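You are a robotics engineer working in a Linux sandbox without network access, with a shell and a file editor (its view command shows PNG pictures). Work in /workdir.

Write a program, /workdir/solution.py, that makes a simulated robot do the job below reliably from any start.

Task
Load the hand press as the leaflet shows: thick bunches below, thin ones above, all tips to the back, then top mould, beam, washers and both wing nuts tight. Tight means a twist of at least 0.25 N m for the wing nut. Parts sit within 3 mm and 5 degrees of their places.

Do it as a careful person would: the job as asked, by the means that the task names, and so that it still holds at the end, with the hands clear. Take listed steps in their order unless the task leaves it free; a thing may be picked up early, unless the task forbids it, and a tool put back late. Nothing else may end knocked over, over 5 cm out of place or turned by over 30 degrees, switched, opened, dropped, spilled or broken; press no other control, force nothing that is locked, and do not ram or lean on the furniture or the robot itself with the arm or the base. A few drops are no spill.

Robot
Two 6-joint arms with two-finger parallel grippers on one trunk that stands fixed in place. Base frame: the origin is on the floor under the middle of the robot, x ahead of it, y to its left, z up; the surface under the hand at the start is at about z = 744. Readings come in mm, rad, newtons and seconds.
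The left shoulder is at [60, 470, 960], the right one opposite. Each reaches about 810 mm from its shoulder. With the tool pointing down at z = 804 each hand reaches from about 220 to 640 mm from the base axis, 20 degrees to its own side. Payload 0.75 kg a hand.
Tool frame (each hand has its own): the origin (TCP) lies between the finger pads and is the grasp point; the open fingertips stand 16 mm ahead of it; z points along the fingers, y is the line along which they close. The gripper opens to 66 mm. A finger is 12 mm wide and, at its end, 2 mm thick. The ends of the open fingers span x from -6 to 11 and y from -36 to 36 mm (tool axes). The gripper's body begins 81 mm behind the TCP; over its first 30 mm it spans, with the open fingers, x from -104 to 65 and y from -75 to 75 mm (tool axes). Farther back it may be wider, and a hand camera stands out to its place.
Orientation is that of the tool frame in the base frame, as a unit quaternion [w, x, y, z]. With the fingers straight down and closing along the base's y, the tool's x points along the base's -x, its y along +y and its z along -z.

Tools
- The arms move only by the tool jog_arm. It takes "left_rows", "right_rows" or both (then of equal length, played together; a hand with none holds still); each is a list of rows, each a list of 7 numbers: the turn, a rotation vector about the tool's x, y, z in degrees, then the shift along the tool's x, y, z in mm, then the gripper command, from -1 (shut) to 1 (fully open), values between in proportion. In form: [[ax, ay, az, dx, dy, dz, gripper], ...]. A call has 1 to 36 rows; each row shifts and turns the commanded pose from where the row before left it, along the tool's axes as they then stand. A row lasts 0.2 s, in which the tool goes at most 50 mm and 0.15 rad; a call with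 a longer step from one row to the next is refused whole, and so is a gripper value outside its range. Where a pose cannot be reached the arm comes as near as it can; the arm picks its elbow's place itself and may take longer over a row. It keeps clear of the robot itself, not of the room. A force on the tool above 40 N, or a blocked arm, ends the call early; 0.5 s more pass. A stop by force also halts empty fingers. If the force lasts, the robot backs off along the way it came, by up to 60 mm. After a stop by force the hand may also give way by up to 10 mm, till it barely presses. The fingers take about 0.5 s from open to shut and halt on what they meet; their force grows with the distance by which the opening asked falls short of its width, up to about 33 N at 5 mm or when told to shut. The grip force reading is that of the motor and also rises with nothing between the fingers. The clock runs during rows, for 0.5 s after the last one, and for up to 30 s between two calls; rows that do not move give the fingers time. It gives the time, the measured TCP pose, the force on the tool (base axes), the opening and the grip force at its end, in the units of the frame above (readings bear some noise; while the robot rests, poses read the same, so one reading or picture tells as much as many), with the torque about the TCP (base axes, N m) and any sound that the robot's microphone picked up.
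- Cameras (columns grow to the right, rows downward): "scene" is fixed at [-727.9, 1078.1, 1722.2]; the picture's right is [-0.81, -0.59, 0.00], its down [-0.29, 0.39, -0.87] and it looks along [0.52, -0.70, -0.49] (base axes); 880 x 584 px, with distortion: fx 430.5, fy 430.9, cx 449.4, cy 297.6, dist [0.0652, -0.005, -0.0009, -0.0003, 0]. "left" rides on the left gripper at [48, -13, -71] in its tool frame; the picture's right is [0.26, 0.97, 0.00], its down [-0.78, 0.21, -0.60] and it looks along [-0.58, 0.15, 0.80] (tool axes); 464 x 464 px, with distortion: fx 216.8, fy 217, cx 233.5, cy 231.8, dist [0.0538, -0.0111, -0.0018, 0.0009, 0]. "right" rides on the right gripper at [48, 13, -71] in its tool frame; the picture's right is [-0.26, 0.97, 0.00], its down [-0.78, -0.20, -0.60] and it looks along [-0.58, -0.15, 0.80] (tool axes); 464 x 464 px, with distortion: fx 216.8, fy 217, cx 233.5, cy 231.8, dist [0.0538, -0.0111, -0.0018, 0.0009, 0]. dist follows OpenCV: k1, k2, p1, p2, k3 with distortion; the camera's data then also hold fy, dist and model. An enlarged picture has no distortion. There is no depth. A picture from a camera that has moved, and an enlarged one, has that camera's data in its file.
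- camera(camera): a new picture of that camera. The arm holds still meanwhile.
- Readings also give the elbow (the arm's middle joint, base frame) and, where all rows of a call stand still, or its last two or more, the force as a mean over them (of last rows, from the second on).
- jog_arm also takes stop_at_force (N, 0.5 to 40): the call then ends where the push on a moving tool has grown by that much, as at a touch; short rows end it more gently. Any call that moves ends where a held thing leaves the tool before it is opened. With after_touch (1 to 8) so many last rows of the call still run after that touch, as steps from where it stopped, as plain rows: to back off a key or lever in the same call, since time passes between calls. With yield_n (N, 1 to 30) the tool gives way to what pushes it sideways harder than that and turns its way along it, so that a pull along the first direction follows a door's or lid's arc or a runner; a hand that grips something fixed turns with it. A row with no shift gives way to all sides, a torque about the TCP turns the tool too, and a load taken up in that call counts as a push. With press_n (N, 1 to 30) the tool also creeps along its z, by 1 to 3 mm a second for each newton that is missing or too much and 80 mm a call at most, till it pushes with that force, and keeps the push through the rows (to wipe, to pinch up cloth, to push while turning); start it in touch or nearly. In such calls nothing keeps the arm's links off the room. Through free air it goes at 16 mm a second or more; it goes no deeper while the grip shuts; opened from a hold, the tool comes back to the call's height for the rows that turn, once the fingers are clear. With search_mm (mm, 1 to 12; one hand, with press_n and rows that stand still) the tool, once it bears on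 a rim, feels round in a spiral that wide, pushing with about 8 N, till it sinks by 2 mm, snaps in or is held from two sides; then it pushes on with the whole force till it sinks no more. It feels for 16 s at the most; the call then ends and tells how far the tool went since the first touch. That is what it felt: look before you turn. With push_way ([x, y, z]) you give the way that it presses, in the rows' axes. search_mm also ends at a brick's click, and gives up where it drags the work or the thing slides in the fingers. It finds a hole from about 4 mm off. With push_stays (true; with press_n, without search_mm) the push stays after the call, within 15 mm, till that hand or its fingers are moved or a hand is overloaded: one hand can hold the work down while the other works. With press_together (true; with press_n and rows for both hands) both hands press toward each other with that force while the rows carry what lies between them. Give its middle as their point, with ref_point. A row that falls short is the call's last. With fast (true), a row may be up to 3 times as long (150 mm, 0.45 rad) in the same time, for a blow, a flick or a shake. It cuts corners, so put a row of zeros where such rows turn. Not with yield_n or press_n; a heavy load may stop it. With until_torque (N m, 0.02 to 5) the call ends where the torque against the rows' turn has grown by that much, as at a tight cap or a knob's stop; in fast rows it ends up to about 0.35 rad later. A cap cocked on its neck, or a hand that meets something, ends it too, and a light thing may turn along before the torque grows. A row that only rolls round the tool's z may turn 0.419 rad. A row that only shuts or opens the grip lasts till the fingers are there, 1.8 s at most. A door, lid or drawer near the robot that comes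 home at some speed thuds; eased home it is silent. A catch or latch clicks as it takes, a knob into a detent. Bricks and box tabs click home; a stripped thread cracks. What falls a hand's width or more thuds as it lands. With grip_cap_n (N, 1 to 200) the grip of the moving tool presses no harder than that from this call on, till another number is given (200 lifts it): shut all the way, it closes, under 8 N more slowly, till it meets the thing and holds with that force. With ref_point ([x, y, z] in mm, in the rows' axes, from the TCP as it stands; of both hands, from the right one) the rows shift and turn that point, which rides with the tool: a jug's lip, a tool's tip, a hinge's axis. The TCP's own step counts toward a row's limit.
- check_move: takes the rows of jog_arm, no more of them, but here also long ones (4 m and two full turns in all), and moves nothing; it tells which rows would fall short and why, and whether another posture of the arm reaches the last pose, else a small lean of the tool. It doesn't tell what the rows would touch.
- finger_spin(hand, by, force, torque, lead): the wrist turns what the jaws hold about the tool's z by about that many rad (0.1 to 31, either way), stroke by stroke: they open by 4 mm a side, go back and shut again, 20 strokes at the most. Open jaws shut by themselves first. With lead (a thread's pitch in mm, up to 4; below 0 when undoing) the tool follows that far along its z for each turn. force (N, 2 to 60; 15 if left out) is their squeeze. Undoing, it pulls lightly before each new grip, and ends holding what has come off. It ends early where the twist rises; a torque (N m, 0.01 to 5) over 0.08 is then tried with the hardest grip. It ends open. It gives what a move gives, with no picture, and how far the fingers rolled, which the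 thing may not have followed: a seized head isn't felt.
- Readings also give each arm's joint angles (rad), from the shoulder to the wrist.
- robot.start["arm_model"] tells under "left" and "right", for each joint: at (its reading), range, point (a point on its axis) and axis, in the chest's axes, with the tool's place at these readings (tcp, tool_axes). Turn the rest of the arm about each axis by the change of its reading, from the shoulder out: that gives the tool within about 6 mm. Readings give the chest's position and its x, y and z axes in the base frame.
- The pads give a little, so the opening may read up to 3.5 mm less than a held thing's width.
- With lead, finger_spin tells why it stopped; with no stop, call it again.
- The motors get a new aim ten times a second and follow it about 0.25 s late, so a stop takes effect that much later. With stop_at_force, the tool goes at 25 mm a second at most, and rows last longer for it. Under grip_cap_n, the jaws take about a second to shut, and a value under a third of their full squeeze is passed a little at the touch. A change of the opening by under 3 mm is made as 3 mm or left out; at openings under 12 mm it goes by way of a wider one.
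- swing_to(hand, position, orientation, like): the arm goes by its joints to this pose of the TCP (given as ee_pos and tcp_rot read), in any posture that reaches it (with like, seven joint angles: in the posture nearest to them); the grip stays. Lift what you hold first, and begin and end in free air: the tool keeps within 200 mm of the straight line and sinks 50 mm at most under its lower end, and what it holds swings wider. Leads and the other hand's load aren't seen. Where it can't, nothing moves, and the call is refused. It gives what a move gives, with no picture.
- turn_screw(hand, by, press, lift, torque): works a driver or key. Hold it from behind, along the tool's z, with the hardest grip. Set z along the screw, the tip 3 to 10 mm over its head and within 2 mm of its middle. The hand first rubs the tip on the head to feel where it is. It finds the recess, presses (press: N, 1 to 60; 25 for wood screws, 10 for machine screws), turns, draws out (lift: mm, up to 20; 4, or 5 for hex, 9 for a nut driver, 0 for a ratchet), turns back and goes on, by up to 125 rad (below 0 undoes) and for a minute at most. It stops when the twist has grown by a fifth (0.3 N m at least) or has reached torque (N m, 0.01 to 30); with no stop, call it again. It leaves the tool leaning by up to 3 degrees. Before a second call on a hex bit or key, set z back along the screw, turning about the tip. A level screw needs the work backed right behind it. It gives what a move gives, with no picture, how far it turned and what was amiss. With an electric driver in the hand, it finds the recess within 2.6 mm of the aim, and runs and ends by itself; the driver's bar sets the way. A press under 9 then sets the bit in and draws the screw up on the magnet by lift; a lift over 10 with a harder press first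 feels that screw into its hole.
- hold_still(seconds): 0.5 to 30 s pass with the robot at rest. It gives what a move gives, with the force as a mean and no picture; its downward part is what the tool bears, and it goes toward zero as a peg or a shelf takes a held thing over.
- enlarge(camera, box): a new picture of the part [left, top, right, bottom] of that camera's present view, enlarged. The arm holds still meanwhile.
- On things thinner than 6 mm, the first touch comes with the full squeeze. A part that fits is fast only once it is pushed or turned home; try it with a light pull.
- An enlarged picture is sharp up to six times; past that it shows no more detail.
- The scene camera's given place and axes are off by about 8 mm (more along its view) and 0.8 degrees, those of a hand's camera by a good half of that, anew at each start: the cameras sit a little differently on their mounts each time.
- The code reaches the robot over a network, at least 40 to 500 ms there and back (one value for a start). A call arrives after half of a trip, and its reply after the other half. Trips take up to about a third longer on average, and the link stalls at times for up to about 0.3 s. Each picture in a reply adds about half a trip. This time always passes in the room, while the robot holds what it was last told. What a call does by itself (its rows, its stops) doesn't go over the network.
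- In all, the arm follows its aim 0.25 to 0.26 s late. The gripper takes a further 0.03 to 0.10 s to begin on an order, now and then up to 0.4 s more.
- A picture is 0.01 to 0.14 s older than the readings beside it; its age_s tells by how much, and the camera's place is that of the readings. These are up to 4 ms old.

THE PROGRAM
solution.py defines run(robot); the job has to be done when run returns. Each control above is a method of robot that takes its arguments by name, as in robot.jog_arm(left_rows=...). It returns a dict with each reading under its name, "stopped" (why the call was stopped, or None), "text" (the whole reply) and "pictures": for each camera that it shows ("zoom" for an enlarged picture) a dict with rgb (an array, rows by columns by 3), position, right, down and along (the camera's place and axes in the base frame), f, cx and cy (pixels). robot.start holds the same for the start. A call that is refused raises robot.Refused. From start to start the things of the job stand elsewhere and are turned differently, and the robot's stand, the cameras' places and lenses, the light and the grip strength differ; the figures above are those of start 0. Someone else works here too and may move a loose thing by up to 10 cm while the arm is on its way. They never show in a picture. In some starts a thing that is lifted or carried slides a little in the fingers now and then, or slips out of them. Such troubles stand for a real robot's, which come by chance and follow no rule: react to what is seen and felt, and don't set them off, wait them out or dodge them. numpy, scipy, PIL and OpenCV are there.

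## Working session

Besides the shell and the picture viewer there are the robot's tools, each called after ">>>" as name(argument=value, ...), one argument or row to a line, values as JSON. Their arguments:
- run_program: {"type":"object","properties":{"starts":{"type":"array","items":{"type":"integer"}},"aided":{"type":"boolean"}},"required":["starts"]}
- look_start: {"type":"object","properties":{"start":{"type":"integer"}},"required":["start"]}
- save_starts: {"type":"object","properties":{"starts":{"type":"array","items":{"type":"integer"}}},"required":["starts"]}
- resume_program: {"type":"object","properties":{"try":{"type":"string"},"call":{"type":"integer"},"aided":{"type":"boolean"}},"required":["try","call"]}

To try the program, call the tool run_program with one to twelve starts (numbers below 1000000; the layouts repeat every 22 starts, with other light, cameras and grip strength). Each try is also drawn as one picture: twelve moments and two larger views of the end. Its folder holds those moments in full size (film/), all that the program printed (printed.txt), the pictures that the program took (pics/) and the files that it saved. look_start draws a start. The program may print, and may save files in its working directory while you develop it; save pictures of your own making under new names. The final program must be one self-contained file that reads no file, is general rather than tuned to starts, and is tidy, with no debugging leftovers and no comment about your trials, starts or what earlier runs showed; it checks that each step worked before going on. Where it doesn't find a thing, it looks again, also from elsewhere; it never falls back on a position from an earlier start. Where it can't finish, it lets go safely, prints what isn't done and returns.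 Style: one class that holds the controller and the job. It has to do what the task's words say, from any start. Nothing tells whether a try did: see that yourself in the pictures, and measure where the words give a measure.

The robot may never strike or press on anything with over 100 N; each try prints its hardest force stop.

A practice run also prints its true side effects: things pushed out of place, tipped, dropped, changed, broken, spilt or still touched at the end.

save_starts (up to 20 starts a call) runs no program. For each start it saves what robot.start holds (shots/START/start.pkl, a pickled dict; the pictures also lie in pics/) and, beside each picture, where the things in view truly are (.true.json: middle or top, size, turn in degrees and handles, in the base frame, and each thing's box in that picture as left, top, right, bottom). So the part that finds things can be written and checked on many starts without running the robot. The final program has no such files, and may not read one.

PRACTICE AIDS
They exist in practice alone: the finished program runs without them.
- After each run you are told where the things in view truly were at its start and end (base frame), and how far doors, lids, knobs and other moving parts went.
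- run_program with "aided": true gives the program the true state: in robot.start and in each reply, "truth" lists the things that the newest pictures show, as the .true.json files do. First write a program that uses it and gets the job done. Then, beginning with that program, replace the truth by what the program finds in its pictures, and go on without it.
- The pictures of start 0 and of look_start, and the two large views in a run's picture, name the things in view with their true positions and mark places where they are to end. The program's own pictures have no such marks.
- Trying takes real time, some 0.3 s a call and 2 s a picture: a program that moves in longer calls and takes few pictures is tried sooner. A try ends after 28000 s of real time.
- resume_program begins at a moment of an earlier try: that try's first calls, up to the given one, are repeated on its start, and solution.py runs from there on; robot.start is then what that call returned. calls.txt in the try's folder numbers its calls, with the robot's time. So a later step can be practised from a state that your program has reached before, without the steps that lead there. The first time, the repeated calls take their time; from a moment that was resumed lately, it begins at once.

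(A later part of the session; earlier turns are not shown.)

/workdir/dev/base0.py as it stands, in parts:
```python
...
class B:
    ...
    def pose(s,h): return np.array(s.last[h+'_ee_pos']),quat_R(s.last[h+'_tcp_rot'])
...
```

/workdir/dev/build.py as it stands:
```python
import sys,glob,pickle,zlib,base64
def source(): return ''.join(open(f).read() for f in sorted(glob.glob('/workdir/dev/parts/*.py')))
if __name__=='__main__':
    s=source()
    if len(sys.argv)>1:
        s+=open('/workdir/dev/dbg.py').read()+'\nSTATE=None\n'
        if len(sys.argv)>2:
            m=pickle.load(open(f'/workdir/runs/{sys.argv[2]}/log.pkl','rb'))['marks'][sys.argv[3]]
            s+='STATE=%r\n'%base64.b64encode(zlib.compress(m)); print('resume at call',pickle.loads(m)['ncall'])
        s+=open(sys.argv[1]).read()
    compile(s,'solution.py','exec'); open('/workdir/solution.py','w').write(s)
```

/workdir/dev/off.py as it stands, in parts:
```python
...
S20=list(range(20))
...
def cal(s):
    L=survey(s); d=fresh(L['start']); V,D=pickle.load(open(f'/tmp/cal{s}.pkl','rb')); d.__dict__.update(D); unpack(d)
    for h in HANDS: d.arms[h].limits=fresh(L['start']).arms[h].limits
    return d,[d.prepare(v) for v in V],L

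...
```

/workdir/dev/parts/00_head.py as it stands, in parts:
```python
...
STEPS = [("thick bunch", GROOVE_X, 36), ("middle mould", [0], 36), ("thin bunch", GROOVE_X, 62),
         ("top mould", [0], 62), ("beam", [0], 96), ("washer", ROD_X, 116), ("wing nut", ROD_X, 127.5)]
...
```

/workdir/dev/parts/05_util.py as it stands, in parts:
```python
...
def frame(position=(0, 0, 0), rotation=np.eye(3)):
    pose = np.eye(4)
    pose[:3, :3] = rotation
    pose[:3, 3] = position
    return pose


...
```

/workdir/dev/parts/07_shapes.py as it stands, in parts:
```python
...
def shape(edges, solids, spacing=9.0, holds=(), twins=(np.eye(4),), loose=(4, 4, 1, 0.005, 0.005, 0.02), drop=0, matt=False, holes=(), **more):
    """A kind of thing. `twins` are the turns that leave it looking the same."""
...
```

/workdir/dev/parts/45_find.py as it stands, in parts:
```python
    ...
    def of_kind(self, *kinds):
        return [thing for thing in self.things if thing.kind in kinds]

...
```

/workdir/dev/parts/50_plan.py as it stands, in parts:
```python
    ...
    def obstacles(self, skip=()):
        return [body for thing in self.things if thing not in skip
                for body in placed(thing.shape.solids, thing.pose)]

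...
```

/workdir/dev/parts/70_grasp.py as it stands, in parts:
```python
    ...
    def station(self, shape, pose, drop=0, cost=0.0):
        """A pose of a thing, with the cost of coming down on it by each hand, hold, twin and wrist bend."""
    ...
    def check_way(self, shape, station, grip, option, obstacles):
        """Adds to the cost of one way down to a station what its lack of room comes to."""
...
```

View /tmp/m.png

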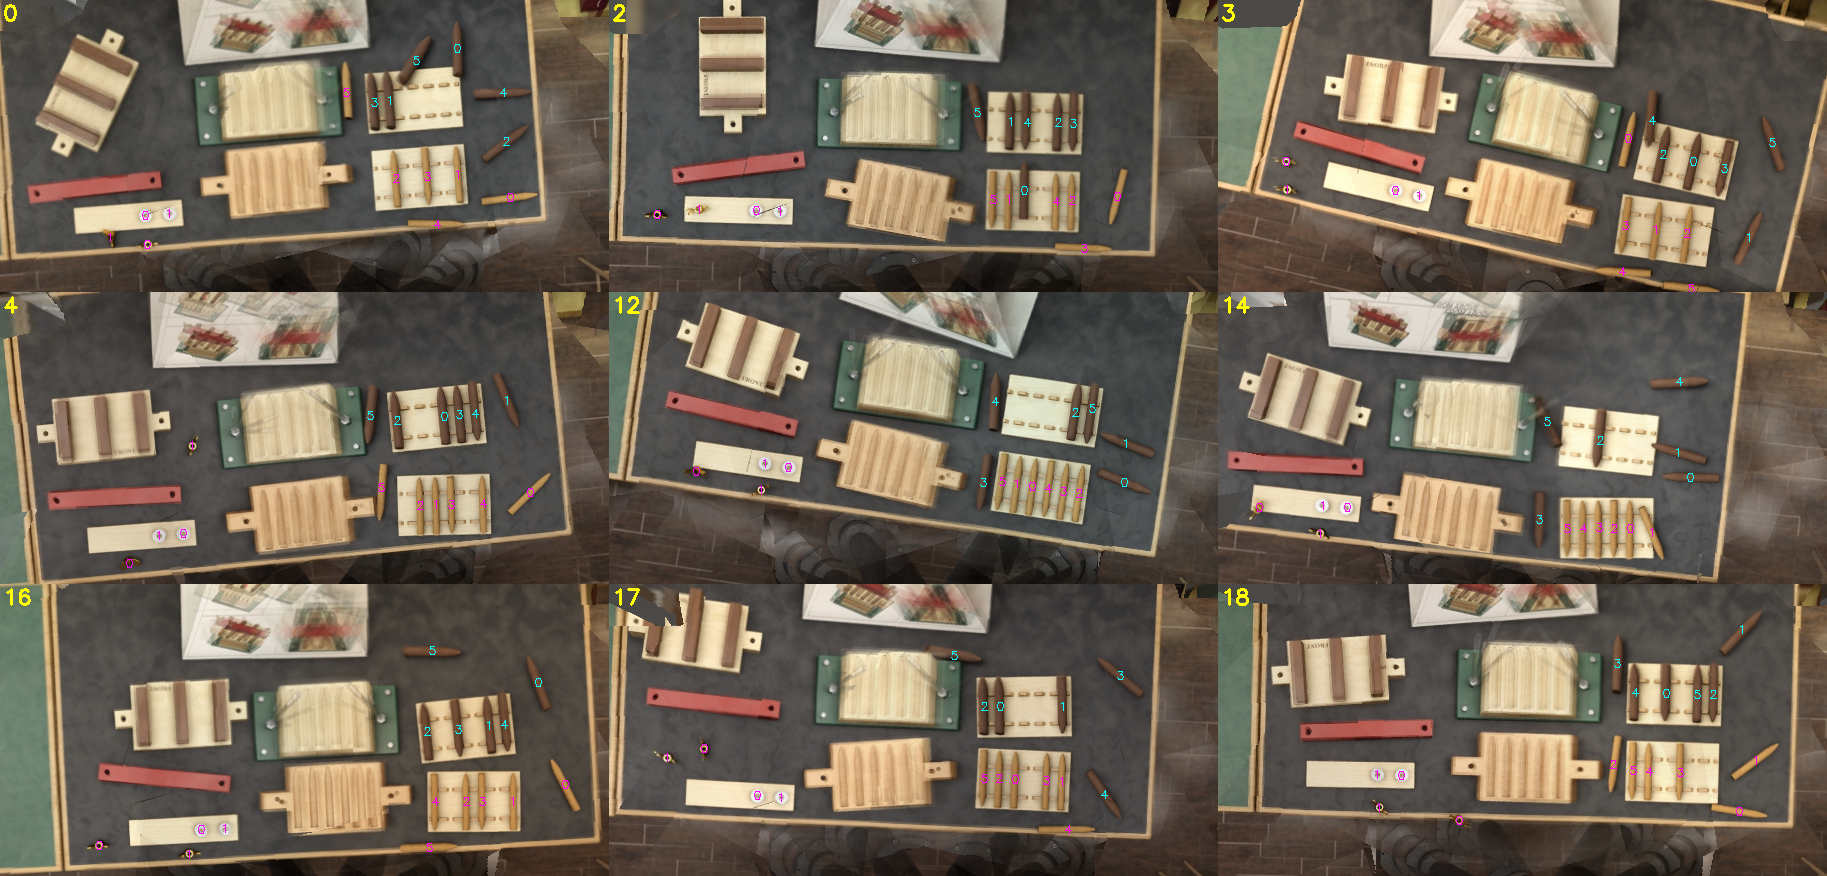

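```bash
cd /workdir/dev && cat > p3.py <<'E'
from off import *
from multiprocessing import Pool
cv2.setNumThreads(1)
def best(d,th,st):
    O=d.obstacles([th])
    while True:
        g,o=np.unravel_index(st.costs.argmin(),st.costs.shape)
        if not np.isfinite(st.costs[g,o]): return ' XX'
        if (g,o) in st.ways: return '%2d%s'%(st.costs[g,o],st.ways[g,o].hand[0])
        d.check_way(th.shape,st,g,o,O)
def one(s):
    d,V,L=cal(s); out='%2d'%s
    for kind,xs,z in STEPS:
        T=d.of_kind(kind); out+=' |'+''.join(best(d,t,d.station(t.shape,t.pose)) for t in T)+'>'
        for x,th in zip(xs,T): th.pose=d.press.pose@frame((x,0,z)); th.done=True
        out+=''.join(best(d,t,d.station(t.shape,t.pose,t.shape.drop)) for t in T)
    print(out,flush=True)
with Pool(2) as p: p.map(one,list(map(int,sys.argv[1:])) or S20,1)
E
python3 p3.py | sort -n
```

```text
 0 | 3r 1r XX 2r 1r12r> 4l 3l 3l 4l 6l 7l | 0l> 0l | XX 1r 1r 1r 0r XX> 3l 3l 3l 4l 5l 6l | 0l> 0l | 0l> 3l | 0l 0l> 2l 3l | 4l 2l> 0l23r
 1 | 1r 1r 0r 1r 0r 0r> 3l 4l 4l 6l 9l 6r | 0l> 1l | 1r 3r 2r 1r 1r 1r> 3l 4l 4l 5l 7l 5r | 0l> 1l | 0l> 4l | 0l 0l> 2l 2r |15l 2l> 1l 1r
 2 | 2r 0r 1r 0r 0r 2r> 4l 3l 4l 4l 6l 8l | 0l> 0l | XX 1r 0r 0r 1r 1r> 3l 3l 3l 4l 5l 7l |21l> 0l | 0l> 4l | 0l 0l> 2l 2r | 1l 1l> 0l 5r
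 3 | 0r 1r 0r 0r 1r 0r> 4l 4l 6l 7l 5r 4r | 0l> 2l | 5r 1r 1r 1r 0r XX> 3l 4l 4l 6l 5r 4r | 0l> 1l | 0l> 3r | 0l 0l> 2l 2r | 1l 0l>15l 0r
 4 | 0r 0r 1r 1r 0r 3r> 4l 3l 3l 4l 6l 6r | 0l> 0l | XX 1r 1r 1r 1r 0r> 3l 3l 3l 4l 5l 5r | 0l> 0l | 0l> 1l | 0l 0l> 2l 2r | XX 1l> 0l 1r
 5 | 1r 1r 0r 2r 1r 2r> 3l 3l 3l 4l 4l 6l | 0l> 0l | 1r 1r 1r 1r 1r 1r> 3l 3l 3l 4l 4l 5l |22l> 0l | 0l> 5l | 0l 0l> 2l 2r | 0l 1l> 2l 1r
 6 | 1r 1r 0r 0r 0r17r> 4l 3l 3l 3l 4l 6l | 0l> 0l |23r 1r 1r 1r 1r 0r> 3l 3l 3l 3l 4l 5l | 0l> 0l | 0l> 1l | 0l 0l> 2l 2r | 3l 1l> 0l 3l
 7 | 0r 0r 1r 3r 5r 0r> 4l 3l 3l 3l 4l 5l | 0l> 0l | 7r 1r 1r 1r 1r 1r> 3l 3l 3l 3l 4l 5l |21l> 0l | 0l> 1l | 0l 0l> 2l 2r |15l 1l> 0l 1l
 8 | 1r 1r 1r 0r 2r 1r> 9l15l15r 9r 6r 4r | 0l>40r | 1r 1r 1r 1r 0r 1r> 7l11l11r 7r 5r 4r | 2l>11r | 0l> 8r | 0l 0l> 2l 2r | 0l 4l>16l 1r
 9 | 0r 0r 0r 0r 1r20r> 4l 3l 3l 3l 4r 3r | 0l> 0l | 1r 1r 1r 1r 0r 1r> 3l 3l 3l 3l 4r 3r | 0l> 0l | 0l> 1l | 0l 0l> 2l 2r | 1l 1l> 0l 0r
10 | 1r 0r 1r 0r 0r 0r> 4l 3l 3l 3l 4l 5l | 0l> 0l | 0r 1r 1r 0r 1r 1r> 3l 3l 3l 3l 3l 4l |22l> 0l | 0l> 1l | 0l 0l> 2l 2r | 0l16l> 0l 1r
11 | 1r 1r 0r 1r 9r 2r> 4l 3l 3l 4l 5l 5r | 0l> 0l | 1r 0r 0r 1r 0r 1r> 3l 3l 3l 4l 5l 4r | 0l> 0l | 0l> 1l | 0l 0l> 2l 2r | 0l15l> 0l 1r
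12 | 0r 0r 0r 1r 1r 0r> 4l 5l 7l 8l13l14r | 0l> 3l | 1r 1r 1r 1r 1r 1r> 4l 4l 5l 7l 9l11r | 1l> 2l | 0l> XX | 0l 0l> 2l 2r | 6l 0l>15l 3r
13 | 1r 0r 2r 1r 1r 0r> 4l 3l 3l 3l 3l 5l | 0l> 0l | 0r 1r 1r 1r 1r 1r> 3l 3l 3l 3l 3l 4l | 9l> 0l | 0l> 1l | 0l 0l> 2l 2l |15l 1l> 0l 3l
14 | 0r 0r 1r 0l 2r 1r> 4l 4l 3l 3l 3l 4l | 0l> 0l | 1r 1r 1r 1r 1r 1r> 3l 3l 3l 3l 3l 3l | 0l> 0l | 0l> 1l | 0l 0l> 2l 2l | 1l 0l> 0l 3l
15 | 1r 1r 2r 3r 5r14r> 4l 3l 3l 3l 3l 4l | 0l> 0l | 4r 1r 1r 1r 1r 0r> 3l 3l 3l 3l 3l 4l | 0l> 0l | 0l> 1l | 0l 0l> 2l 2l | 4l 1l> 0l 3l
16 | 1r 0r 0r 0r 0r XX> 4l 4l 5l 5r 4r 4r | 0r> 1r | 6r 1r 0r 1r 1r 1r> 3l 4l 5l 4r 3r 3r | 0l> 1r | 0l> 3l | 0l 0l> 2l 2r | 4l XX> 0l 0r
17 | 1r 0r 1r 1r 0r XX> 4l 3l 4l 4l 6l 8l | 0l> 0l | 1r 1r 1r 1r 0r 1r> 3l 3l 4l 4l 5l 7l | 2l> 0l | 0l> 5l | 0l 0l> 2l 2r | 0l 2l> 1l12r
18 | 1r XX 0r 4r 1r 1r> 4l 6l 7l10l10r 7r | 0l> 7l | XX 1r 4r 1r 1r 2r> 4l 4l 6l 8l 9r 6r | 0l> 5l | 0l>15l | 0l 0l> 2l 2r | 0l 0l> 3l 3r
19 | 0r 1r 2r 1r 0r 1r> 4l 4l 5l 7l 6r 4r | 0l> 2l | 1r 1r 1r 2r 1r 0r> 3l 3l 4l 6l 5r 4r | 0l> 1l | 0l> 3l | 0l 0l> 2l 2r | XX 2l> 0l 1r
```

```bash
cd /workdir/dev && ls . parts && wc -l parts/*
```

```text
.:
V5.pkl
a1.py
a2.py
a3.py
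a4.py
a5.py
a6.py
a7.py
a8.py
a9.py
base0.py
build.py
c1.py
c10.py
c11.py
c12.py
c13.py
c14.py
c15.py
c16.py
c17.py
c18.py
c19.py
c2.py
c20.py
c21.py
c22.py
c3.py
c4.py
c5.py
c6.py
c7.py
c8.py
c9.py
cal0_0.5.npy
cal0_0.npy
dbg.py
dry.py
e1.py
e2.py
e3.py
ed.py
fl.py
kin0.py
lg
log.txt
lr
m2.py
m3.py
m4.py
m5.py
meas.py
off.py
ov.py
p1.py
p2.py
p3.py
parts
plot.py
prof.py
sfm.py
sfm_004_start0.pkl
sfm_004_start6.pkl
t1.py
t10.py
t11.py
t12.py
t13.py
t2.py
t3.py
t4.py
t5.py
t6.py
t7.py
t8.py
t9.py
v1.py
vw.py
wt.py

parts:
00_head.py
05_util.py
07_shapes.py
10_arm.py
20_view.py
30_calib.py
40_fit.py
45_find.py
50_plan.py
60_survey.py
70_grasp.py
75_handle.py
80_screw.py
90_job.py
   79 parts/00_head.py
  137 parts/05_util.py
  211 parts/07_shapes.py
  257 parts/10_arm.py
   91 parts/20_view.py
  120 parts/30_calib.py
  137 parts/40_fit.py
  135 parts/45_find.py
  134 parts/50_plan.py
   55 parts/60_survey.py
   95 parts/70_grasp.py
  162 parts/75_handle.py
  146 parts/80_screw.py
   24 parts/90_job.py
 1783 total
```

```bash
cd /workdir/dev && cat parts/00_head* parts/05_util* parts/07_shapes*
```

```text
"""Loads a cigar hand press with two camera-guided arms.

Lengths are in mm and angles in rad. A pose is a 4 x 4 matrix in the base frame.
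"""
from itertools import islice, product
from types import SimpleNamespace as Record

import cv2
import numpy as np
from scipy.linalg import block_diag
from scipy.sparse import coo_matrix
from scipy.sparse.csgraph import connected_components, dijkstra
from scipy.spatial import ConvexHull
from scipy.spatial.transform import Rotation

HANDS = ("left", "right")
SIDE = {"left": 1, "right": -1}
OTHER = {"left": "right", "right": "left"}
X, Y, Z = np.eye(3)
DOWN = np.diag([-1.0, 1.0, -1.0])

# The arm: link lengths, and each joint's stiffness, sag per mm of lever, and friction band.
JOINTS = [0, 1, 3, 4, 5, 6]
UPPER_ARM = np.array([59.55, 0.0, 300.0])
FOREARM = 300.0
WRIST = 199.744
STIFFNESS = 1e3 * np.array([43, 265, 227, 78, 37, 10.4])
SAG = 1e-5 * np.array([0, 4.3, 3.1, 9, 2.7, 0])
SLACK = 1e-3 * np.array([1.8, 2.0, 6.8, 1.7, 2.7, 1.7])
SPARE = np.array([0.05, 0.02, 0.05, 0.05, 0.04, 0.05])
OPEN = 66.0
PICTURE = 464

# What is calibrated for each arm, with its likely size: joint offsets (6), the camera's shift
# and turn on its mount (6), and the shift and tilt of the arm's base (5).
ARM_SPREAD = np.array([0.02, 0.01, 0.01, 0.06, 0.03, 0.05] + [4.0] * 3 + [0.008] * 3
                      + [4.0] * 3 + [0.005] * 2)
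VIEW_SPREAD = np.array([0.3] * 3 + [0.001] * 3)
RANGE_SPREAD = 0.012

SLIDE = (3, 0.7, 2, 0.02, 0.1, 0.02)
ROUGH = (6, 6, 8, 0.005, 0.005, 0.03)

# The press and its parts, in their own axes: x from rod to rod, y to the back, z up from the foot.
LAYERS = ("middle mould", "press", "top mould", "beam")
FLAT = (*LAYERS, "leaflet", "board", "rack")
BUNCHES = ("thick bunch", "thin bunch")
SMALL = {"thin bunch": 6, "thick bunch": 6, "washer": 2, "wing nut": 2}
HOVER = 36.0
REGRASP = 14.0
CRAMP = 4.5
BITE = 2.0
BENCH = (625, 316)
REACH = ((120, -760), (900, 800))
USUAL_TABLE = 740.0
ROD_X = (-131.0, 131.0)
ROD_TOP = 131.0
ROD_STEP = 104.0
NUT_SEAT = 118.5
TIGHT = 0.95
LEAD = 1.5 / (2 * np.pi)
RIB_X = (-85.0, 0.0, 85.0)
GROOVE_X = 35.0 * (np.arange(6) - 2.5)

# The leaflet's steps: what goes in, at which places along the press, and at what height.
STEPS = [("thick bunch", GROOVE_X, 36), ("middle mould", [0], 36), ("thin bunch", GROOVE_X, 62),
         ("top mould", [0], 62), ("beam", [0], 96), ("washer", ROD_X, 116), ("wing nut", ROD_X, 127.5)]

# Where the left hand looks round from; the right hand mirrors it. Place, heading, lean and roll.
SURVEY = [(430, 170, 1000, -25, 40, 165), (400, 200, 985, -30, 15, 95), (330, 330, 1000, -20, 0, 20),
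          (380, 470, 985, 0, 15, -70), (480, 520, 1000, 0, 36, -165), (620, 450, 975, -10, 55, -150),
          (470, 330, 975, -70, 65, -160), (330, 380, 990, 40, 50, -120), (330, 400, 1000, -20, 30, 135),
          (540, 330, 1000, -10, 50, 160)]

# Forces and torques, a row each, that shake a part over the step below the rods' threads.
SHAKE = (np.sin(np.outer(np.linspace(0, 2 * np.pi, 36), (3, 2, 0, 0, 0, 4))) * (4, 4, 0, 0, 0, 350)
         - (0, 0, 3, 0, 0, 0))

PARKED = np.array([-0.1, -0.3, 2.0, 0, 1.3, 0])

def rot_x(a):
    c, s = np.cos(a), np.sin(a)
    return np.array([[1, 0, 0], [0, c, -s], [0, s, c]])


def rot_y(a):
    c, s = np.cos(a), np.sin(a)
    return np.array([[c, 0, s], [0, 1, 0], [-s, 0, c]])


def rot_z(a):
    c, s = np.cos(a), np.sin(a)
    return np.array([[c, -s, 0], [s, c, 0], [0, 0, 1]])


def rot(vector):
    """The rotation matrix of a rotation vector."""
    return cv2.Rodrigues(np.array(vector, float))[0]


def rotvec(matrix):
    return Rotation.from_matrix(matrix[:3, :3]).as_rotvec()


def frame(position=(0, 0, 0), rotation=np.eye(3)):
    pose = np.eye(4)
    pose[:3, :3] = rotation
    pose[:3, 3] = position
    return pose


def inverse(pose):
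    return frame(-pose[:3, 3] @ pose[:3, :3], pose[:3, :3].T)


def apply(pose, points):
    return np.asarray(points, float) @ pose[:3, :3].T + pose[:3, 3]


def moved(pose, shift=(0, 0, 0), turn=(0, 0, 0)):
    """The pose shifted, and turned about its own origin, both in base axes."""
    return frame(pose[:3, 3] + shift, rot(turn) @ pose[:3, :3])


def gap(start, goal):
    """The shift and the turn that `moved` needs to get from one pose to another."""
    return np.r_[goal[:3, 3] - start[:3, 3], rotvec(goal[:3, :3] @ start[:3, :3].T)]


def blend(start, goal, share):
    step = gap(start, goal) * share
    return moved(start, step[:3], step[3:])


def norm(vectors):
    return np.linalg.norm(vectors, axis=-1)


def unit(vectors):
    vectors = np.asarray(vectors, float)
    return vectors / (norm(vectors)[..., None] + 1e-12)


def skew(vectors):
    """The cross-product matrix of each vector."""
    return np.cross(np.eye(3), np.asarray(vectors)[..., None, :])


def lever(arm):
    """Carries a small shift and turn about one point over to a point that lies `arm` from it."""
    return np.block([[np.eye(3), -skew(arm)], [np.zeros((3, 3)), np.eye(3)]])


def leeway(spread, pose=np.eye(4)):
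    """The likely shifts and turns of something, given along a pose's axes, as columns in base axes."""
    return block_diag(pose[:3, :3], pose[:3, :3]) * spread


def wrap(angle, period=2 * np.pi):
    return (angle + period / 2) % period - period / 2


def heading(vector):
    return np.arctan2(vector[1], vector[0])


def level(pose, height):
    """The pose set flat at a height."""
    return frame([*pose[:2, 3], height], rot_z(heading(pose[:3, 0])))


def leading(flags):
    """How many flags are set before the first that is not."""
    return int(np.argmin([*flags, False]))


def smooth(path):
    """Which steps of a joint path are within reach and free of jumps."""
    return np.abs(np.diff(path, axis=0)).max(1) < 0.5


def totals(index, values, count=None):
    """The sum of the values that share each index."""
    sums = np.zeros((count or index.max() + 1, *values.shape[1:]))
    np.add.at(sums, index, values)
    return sums


def grid(low, high, step, height):
    """Places on a level, with x along the columns and y along the rows."""
    xs, ys = (np.arange(low[k], high[k], step, dtype=float) for k in (0, 1))
    return np.stack(np.broadcast_arrays(xs, ys[:, None], height), -1)


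def sample(image, pixels, mode=cv2.INTER_LINEAR):
    return cv2.remap(image, np.asarray(pixels, np.float32), None, mode)


def tone(colours):
    return np.log(np.add(colours, 8, dtype=np.float32))


def alike(tones, shape):
    """How near, from 0 to 1, tones are to a shape's colour. Hue counts more than warmth or brightness."""
    odds = (tones - tone(shape.colour)) @ np.array([[-16, 32, -16], [6, 0, -6], [0, 4, 0]]).T
    return np.exp(-np.sum(odds ** 2, -1) / (10 if shape.matt else 25))


def pointing(bearing, lean, roll):
    """The tool pointing down, leaned out towards a bearing, and rolled about itself."""
    return rot_z(bearing) @ rot_y(-lean) @ DOWN @ rot_z(roll)



LOOKS = np.array([frame(rotation=pointing(*np.radians([bearing, lean, roll]))) for lean in range(0, 61, 15)
                  for bearing in range(0, 360 if lean else 1, 30) for roll in range(0, 360, 30)])

# A thing's edges are samples, each a row of: point, tangent, the wall that hangs from the edge,
# and a radius (for the outline of a round body, whose point lies on its axis).

def polygon(corners, height, wall, spacing=10.0):
    """The edges of a level face. Counter-clockwise for a solid, clockwise for a hollow."""
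    corners, rows = np.array(corners, float), []
    for a, b in zip(corners, np.roll(corners, -1, 0)):
        count = max(1, int(norm(b - a) / spacing))
        rows += [[*(a + (b - a) * (k + 1) / (count + 1)), height, *unit(b - a), 0, 0, 0, -wall, 0]
                 for k in range(count)]
    return np.array(rows)


def rectangle(x, half_x, half_y, height, wall):
    return polygon([[x - half_x, -half_y], [x + half_x, -half_y], [x + half_x, half_y],
                    [x - half_x, half_y]], height, wall)


def circle(x, radius, height, wall, count=12):
    """The rim of a level disc or, with a negative radius, of a hole."""
    return np.array([[x + abs(radius) * np.cos(a), radius * np.sin(a), height, -np.sin(a),
                      np.sign(radius) * np.cos(a), 0, 0, 0, -wall, 0]
                     for a in np.arange(count) * 2 * np.pi / count])


def flanks(x, heights, radii):
    """Both outlines of an upright round body."""
    radii = np.broadcast_to(radii, len(heights))
    return np.array([[x, 0, z, 0, 0, side, 0, 0, 0, r] for z, r in zip(heights, radii)
                     for side in (1, -1)])


def eared_board(ear, height):
    half = np.array([[-111, -75], [111, -75], [111, -20], [ear, -20], [ear, 20], [111, 20]])
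    return polygon([*half, *-half], height, height)


def holes(height):
    return np.vstack([circle(x, -5.5, height, height) for x in ROD_X])


def grooves(half, height):
    return np.vstack([polygon([[x - half, -66], [x - half, 43], [x - 0.86 * half, 52], [x - 3, 66],
                               [x + 3, 66], [x + 0.86 * half, 52], [x + half, 43], [x + half, -66]],
                              height, 12) for x in GROOVE_X])


def wings():
    """The outlines of both faces of a wing nut's wings."""
    upright = rot_x(np.pi / 2)
    right, left = np.array(WING), np.array(WING[::-1]) * [-1, 1]
    face = np.vstack([polygon(corners, 1.75, 3.5, 2.5) for corners in (right, left)])
    face = face[np.abs(face[:, 0]) > 11]
    return np.vstack([face @ block_diag(*[turn.T] * 3, 1) for turn in (upright, rot_z(np.pi) @ upright)])


def solid(corners, planes=None):
    """A convex solid: its corners, the planes of its faces, and the box round it."""
    corners = np.array(corners, float)
    if planes is None:
        planes = np.unique(ConvexHull(corners).equations.round(5), axis=0)
    return Record(corners=corners, planes=planes, bounds=np.concatenate([corners.min(0), -corners.max(0)]))


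def placed(solids, pose):
    back = inverse(pose)
    return [solid(apply(pose, s.corners), s.planes @ back) for s in solids]


def distance(body, points):
    """How far points lie outside a solid; a little less than that near its edges."""
    return (body.planes[:, :3] @ np.atleast_2d(points).T + body.planes[:, 3:]).max(0)


def block(low, high):
    return solid(list(product(*zip(low, high))))


def box(x, half_x, half_y, top):
    return block((x - half_x, -half_y, 0), (x + half_x, half_y, top))


def lathe(x, profile, count=12):
    """An upright round solid, from its heights and radii."""
    return solid([[x + r * np.cos(a), r * np.sin(a), z] for z, r in profile
                  for a in np.arange(count) * 2 * np.pi / count])


def skin(solids, spacing):
    """Points that cover the faces of some solids."""
    points = []
    for body in solids:
        points.append(body.corners)
        for triangle in body.corners[ConvexHull(body.corners).simplices]:
            count = int(2 * norm(np.ptp(triangle, axis=0)) / spacing) + 1
            shares = [(i, j, count - i - j) for i in range(count + 1) for j in range(count + 1 - i)]
            points.append(np.array(shares) @ triangle / count)
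    points = np.vstack(points)
    return points[np.unique(points // spacing, axis=0, return_index=True)[1]]


# The gripper in the tool's frame: the finger on the +y side when shut, and the body behind it.
FINGER = solid([[x, y, z] for z, xs, ys in [(16, (-1, 10), (0, 2.5)), (-55, (-22, 24), (7, 28)),
                                            (-75, (-26, 24), (9, 34))] for x in xs for y in ys])
PALM = [block((-22, -75, -112), (22, 75, -81)), block((-104, -22, -135), (-22, 22, -88)),
        block((22, -28, -112), (65, 28, -78)), block((-35, -38, -235), (35, 38, -112))]
FINGER_SKIN = np.vstack([skin([FINGER], 9), *(p for p in skin([FINGER], 3) if p[2] > 2)])
PALM_SKIN = np.vstack([skin(PALM[:3], 14), skin(PALM[3:], 30)])
PAD = np.array([(x, 0, 16 - back) for back in np.arange(0, 45, 0.5) for x in np.arange(-15, 20, 0.5)
                if -1 - 0.3 * back <= x <= 10 + 0.2 * back])
FOREARM_SOLID = block((-40, -40, -40), (40, 40, FOREARM))
PLATFORM = block((-200, -612, 745), (172, 612, 848))


def pinches(yaws, low, face, width, wide, place=(0, 0), cost=0.0, sink=0.0, most=63, step=7):
    """Holds at every lean, as poses of the tool in a thing's frame.

    The fingers close across `place`, along y turned by each yaw, from `wide` to `width`. They
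    reach down to the height `low` and touch the thing between the two heights of `face`. Their
    last `sink` mm go into a hollow or press on the ground.
    """
    holds = []
    for lean in np.radians(np.arange(-most, most + 1, step)):
        turn = rot_y(-lean) @ DOWN
        pad = PAD @ turn.T
        rise = low - pad[:, 2].min()
        touch = pad[(pad[:, 2] + rise >= face[0]) & (pad[:, 2] + rise <= face[1])]
        holds += [Record(pose=frame((*place, 0), rot_z(yaw)) @ frame((-touch[:, 0].mean(), 0, rise), turn),
                         width=width, wide=wide, sink=sink, cost=cost + lean ** 2) for yaw in np.radians(yaws)]
    return holds


def turns(axis, degrees):
    return [frame(rotation=rot(axis * angle)) for angle in np.radians(degrees)]


def shape(edges, solids, spacing=9.0, holds=(), twins=(np.eye(4),), loose=(4, 4, 1, 0.005, 0.005, 0.02), drop=0, matt=False, holes=(), **more):
    """A kind of thing. `twins` are the turns that leave it looking the same."""
    holds = [hold for hold in holds
             if min(distance(body, apply(hold.pose, PALM_SKIN)).min() for body in solids) > 5]
    points = skin(solids, spacing)
    return Record(edges=np.vstack(edges), solids=solids, skin=points, middle=(points.min(0) + points.max(0)) / 2, holds=holds,
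                  size=norm(np.ptp(points, axis=0)) / 2, loose=loose, twins=np.array(twins), drop=drop, matt=matt, holes=np.outer(holes, X), **more)


def bunch(radius, colour, tint):
    """A bunch about its middle, with its tip towards +y."""
    heights, laid = np.r_[-60:38:6, 40:64:2.5], rot_x(-np.pi / 2)
    profile = np.array([(-65, 1), (34, 1), (42, 0.92), (50, 0.75), (58, 0.5), (65, 0.2)]) * (1, radius)
    edges = np.vstack([flanks(0, heights, np.interp(heights, *zip(*profile))),
                       circle(0, -radius, -65, -100, 24), circle(0, 0.2 * radius, 65, 10, 8)])
    holds = [hold for y in (0, -18, 18) for hold in
             pinches((90, -90), -4.5, (-1, 1), 2 * radius, 2 * radius + 8, (0, y), abs(y) / 18)]
    return shape([edges @ block_diag(*[laid.T] * 3, 1)], placed([lathe(0, profile)], frame(rotation=laid)),
                 5, holds, turns(Y, np.arange(0, 360, 10)), radius=radius, weight=0.2, squeeze=5, drop=10, matt=True, lies_on=("rack", "board", "press", "middle mould"), colour=colour, tint=tint, spot=(radius, 63),
                 rests=[moved(turn, radius * Z) for turn in turns(Z, (0, 180))], loose=(4, 4, 3, 0.07, 0.07, 0.06))


MAT, PALE, ORANGE = (75, 73, 71), (230, 218, 180), (220, 175, 125)
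BROWN, RED, GREEN, WHITE = (130, 88, 68), (175, 60, 58), (58, 90, 72), (215, 212, 208)
WING = [(9, 2), (16, 4.2), (25, 14.5), (24.8, 20), (21.5, 24), (15.5, 23.3), (8, 12)]

# Grips for turning a nut, on its hub and on its wing tips, with how far the wings may be ahead or behind.
NUT_GRIPS = [(pinches([0], 2, (2, 12), 19, 34, most=70, step=2), (-0.3, 0.5)),
             (pinches([90], 5, (14.5, 20), 49, 62, most=70, step=2), (-0.2, 0.17))]

SHAPES = {
    "leaflet": shape(
        [rectangle(0, 218, 155, 0, 1) @ block_diag(*[rot_x(-np.pi / 3)] * 3, 1) + np.r_[0, 17.5, 134, [0] * 7]],
        [solid([[x, y, z] for x in (-218, 218) for y, z in ((-60, 0), (95, 270), (160, 0))])], 40,
        patches=[(0, 218, 60, WHITE)]),
    "rack": shape([rectangle(0, 109, 70, 8, 8)],
                  [box(0, 109, 70, 8), *(block((-106, y - 4, 0), (106, y + 4, 15)) for y in (-34, 34))], 20,
                  patches=[(0, 109, 70, PALE)]),
    "board": shape([rectangle(0, 125, 30, 8, 8)], [box(0, 125, 30, 8)], 20, patches=[(0, 125, 30, PALE)]),
    "press": shape(
        [rectangle(0, 111, 75, 36, 24), grooves(10.75, 36),
         *(flanks(x, np.arange(40, 101, 5), 5) for x in ROD_X), *(circle(x, 4, ROD_TOP, 3, 20) for x in ROD_X)],
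        [box(0, 162, 85, 12), box(0, 111, 75, 36), *(lathe(x, [(0, 5), (ROD_TOP - 3, 5), (ROD_TOP, 4)]) for x in ROD_X)],
        patches=[(0, 162, 85, GREEN), (0, 111, 75, PALE)]),
    "middle mould": shape(
        [eared_board(172, 26), holes(26), grooves(8.7, 26)], [box(0, 111, 75, 26), box(0, 172, 20, 26)],
        holds=[hold for x in (0, -35, 35) for hold in pinches((90, -90), 21, (22, 26), 17.2, 32, (x, 0), abs(x), 7)], patches=[(0, 172, 20, ORANGE), (0, 111, 75, ORANGE)], holes=ROD_X, weight=4.7, squeeze=200),
    "top mould": shape(
        [eared_board(150, 18), holes(18), *(rectangle(x, 12.7, 67.5, 34, 16) for x in RIB_X)],
        [box(0, 111, 75, 18), box(0, 150, 20, 18), *(box(x, 12.7, 67.5, 34) for x in RIB_X)],
        holds=[hold for x, y in ((0, 0), (0, -25), (0, 25), (-85, 0), (85, 0))
               for hold in pinches((90, -90), 21, (21, 34), 25.5, 42, (x, y), abs(x) / 4 + abs(y) / 8)], patches=[(0, 150, 20, PALE), (0, 111, 75, PALE), *((x, 12.7, 67.5, BROWN) for x in RIB_X)],
        holes=ROD_X, weight=4.7, squeeze=200),
    "beam": shape(
        [rectangle(0, 150, 19, 20, 20), holes(20)], [box(0, 150, 19, 20)],
        holds=[hold for x in range(-100, 101, 25) for hold in pinches([0], 4, (0, 20), 38, 54, (x, 0), (x / 40) ** 2)],
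        twins=turns(Z, (0, 180)), patches=[(0, 150, 19, RED)], holes=ROD_X, weight=1.5, squeeze=200),
    "washer": shape(
        [circle(0, 15, 2.5, 2.5, 32), circle(0, -5.3, 2.5, 2.5, 16)], [lathe(0, [(0, 15), (2.5, 15)], 16)], 4,
        holds=pinches([0], -3, (-1, 2), 29, 40, sink=4, most=49), twins=turns(Z, np.arange(0, 360, 10)), holes=[0], weight=0.1, squeeze=200,
        matt=True, lies_on=(*LAYERS, "rack", "board"), colour=(222, 216, 212), tint=(-3, -3, 7), spot=(15, 15), rests=[frame(), frame(8 * Z)], loose=(4, 4, 3, 0.03, 0.03, 0.001)),
    "wing nut": shape(
        [wings(), circle(0, 8.5, 12, 12, 20), circle(0, -5, 12, 12, 16), circle(0, -10.5, 0, -12, 20),
         circle(0, 5, 0, -12, 16), flanks(0, [2, 4, 6, 8, 10], [10.2, 9.8, 9.5, 9.2, 8.8])],
        [lathe(0, [(0, 10.5), (12, 8.5)], 16),
         *(solid([[side * x, y, z] for x, z in WING for y in (-2, 2)]) for side in (1, -1))], 4,
        holds=pinches([0], 2.5, (2, 12), 20, 34) + pinches([90], 11, (14.5, 20), 50, 62, cost=15),
        twins=turns(Z, (0, 180)), holes=[0], weight=0.3, squeeze=200, lies_on=(*LAYERS, "rack", "board"), colour=(122, 96, 52), tint=(-4, 9, -5), spot=(10, 27),
        rests=[turn @ rest for turn in turns(Z, (68, 90, 112, -79, -101)) for rest in (
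            frame(), frame(rotation=rot_x(0.45)), frame(rotation=rot_y(0.35)), frame((0, 12, 10.5), rot_x(1.93)))],
        loose=(4, 4, 4, 0.2, 0.2, 0.15)),
    "thick bunch": bunch(10.0, (102, 75, 55), (5, -5, 0)),
    "thin bunch": bunch(8.0, (173, 133, 77), (0, 3.5, -3.5)),
}
```

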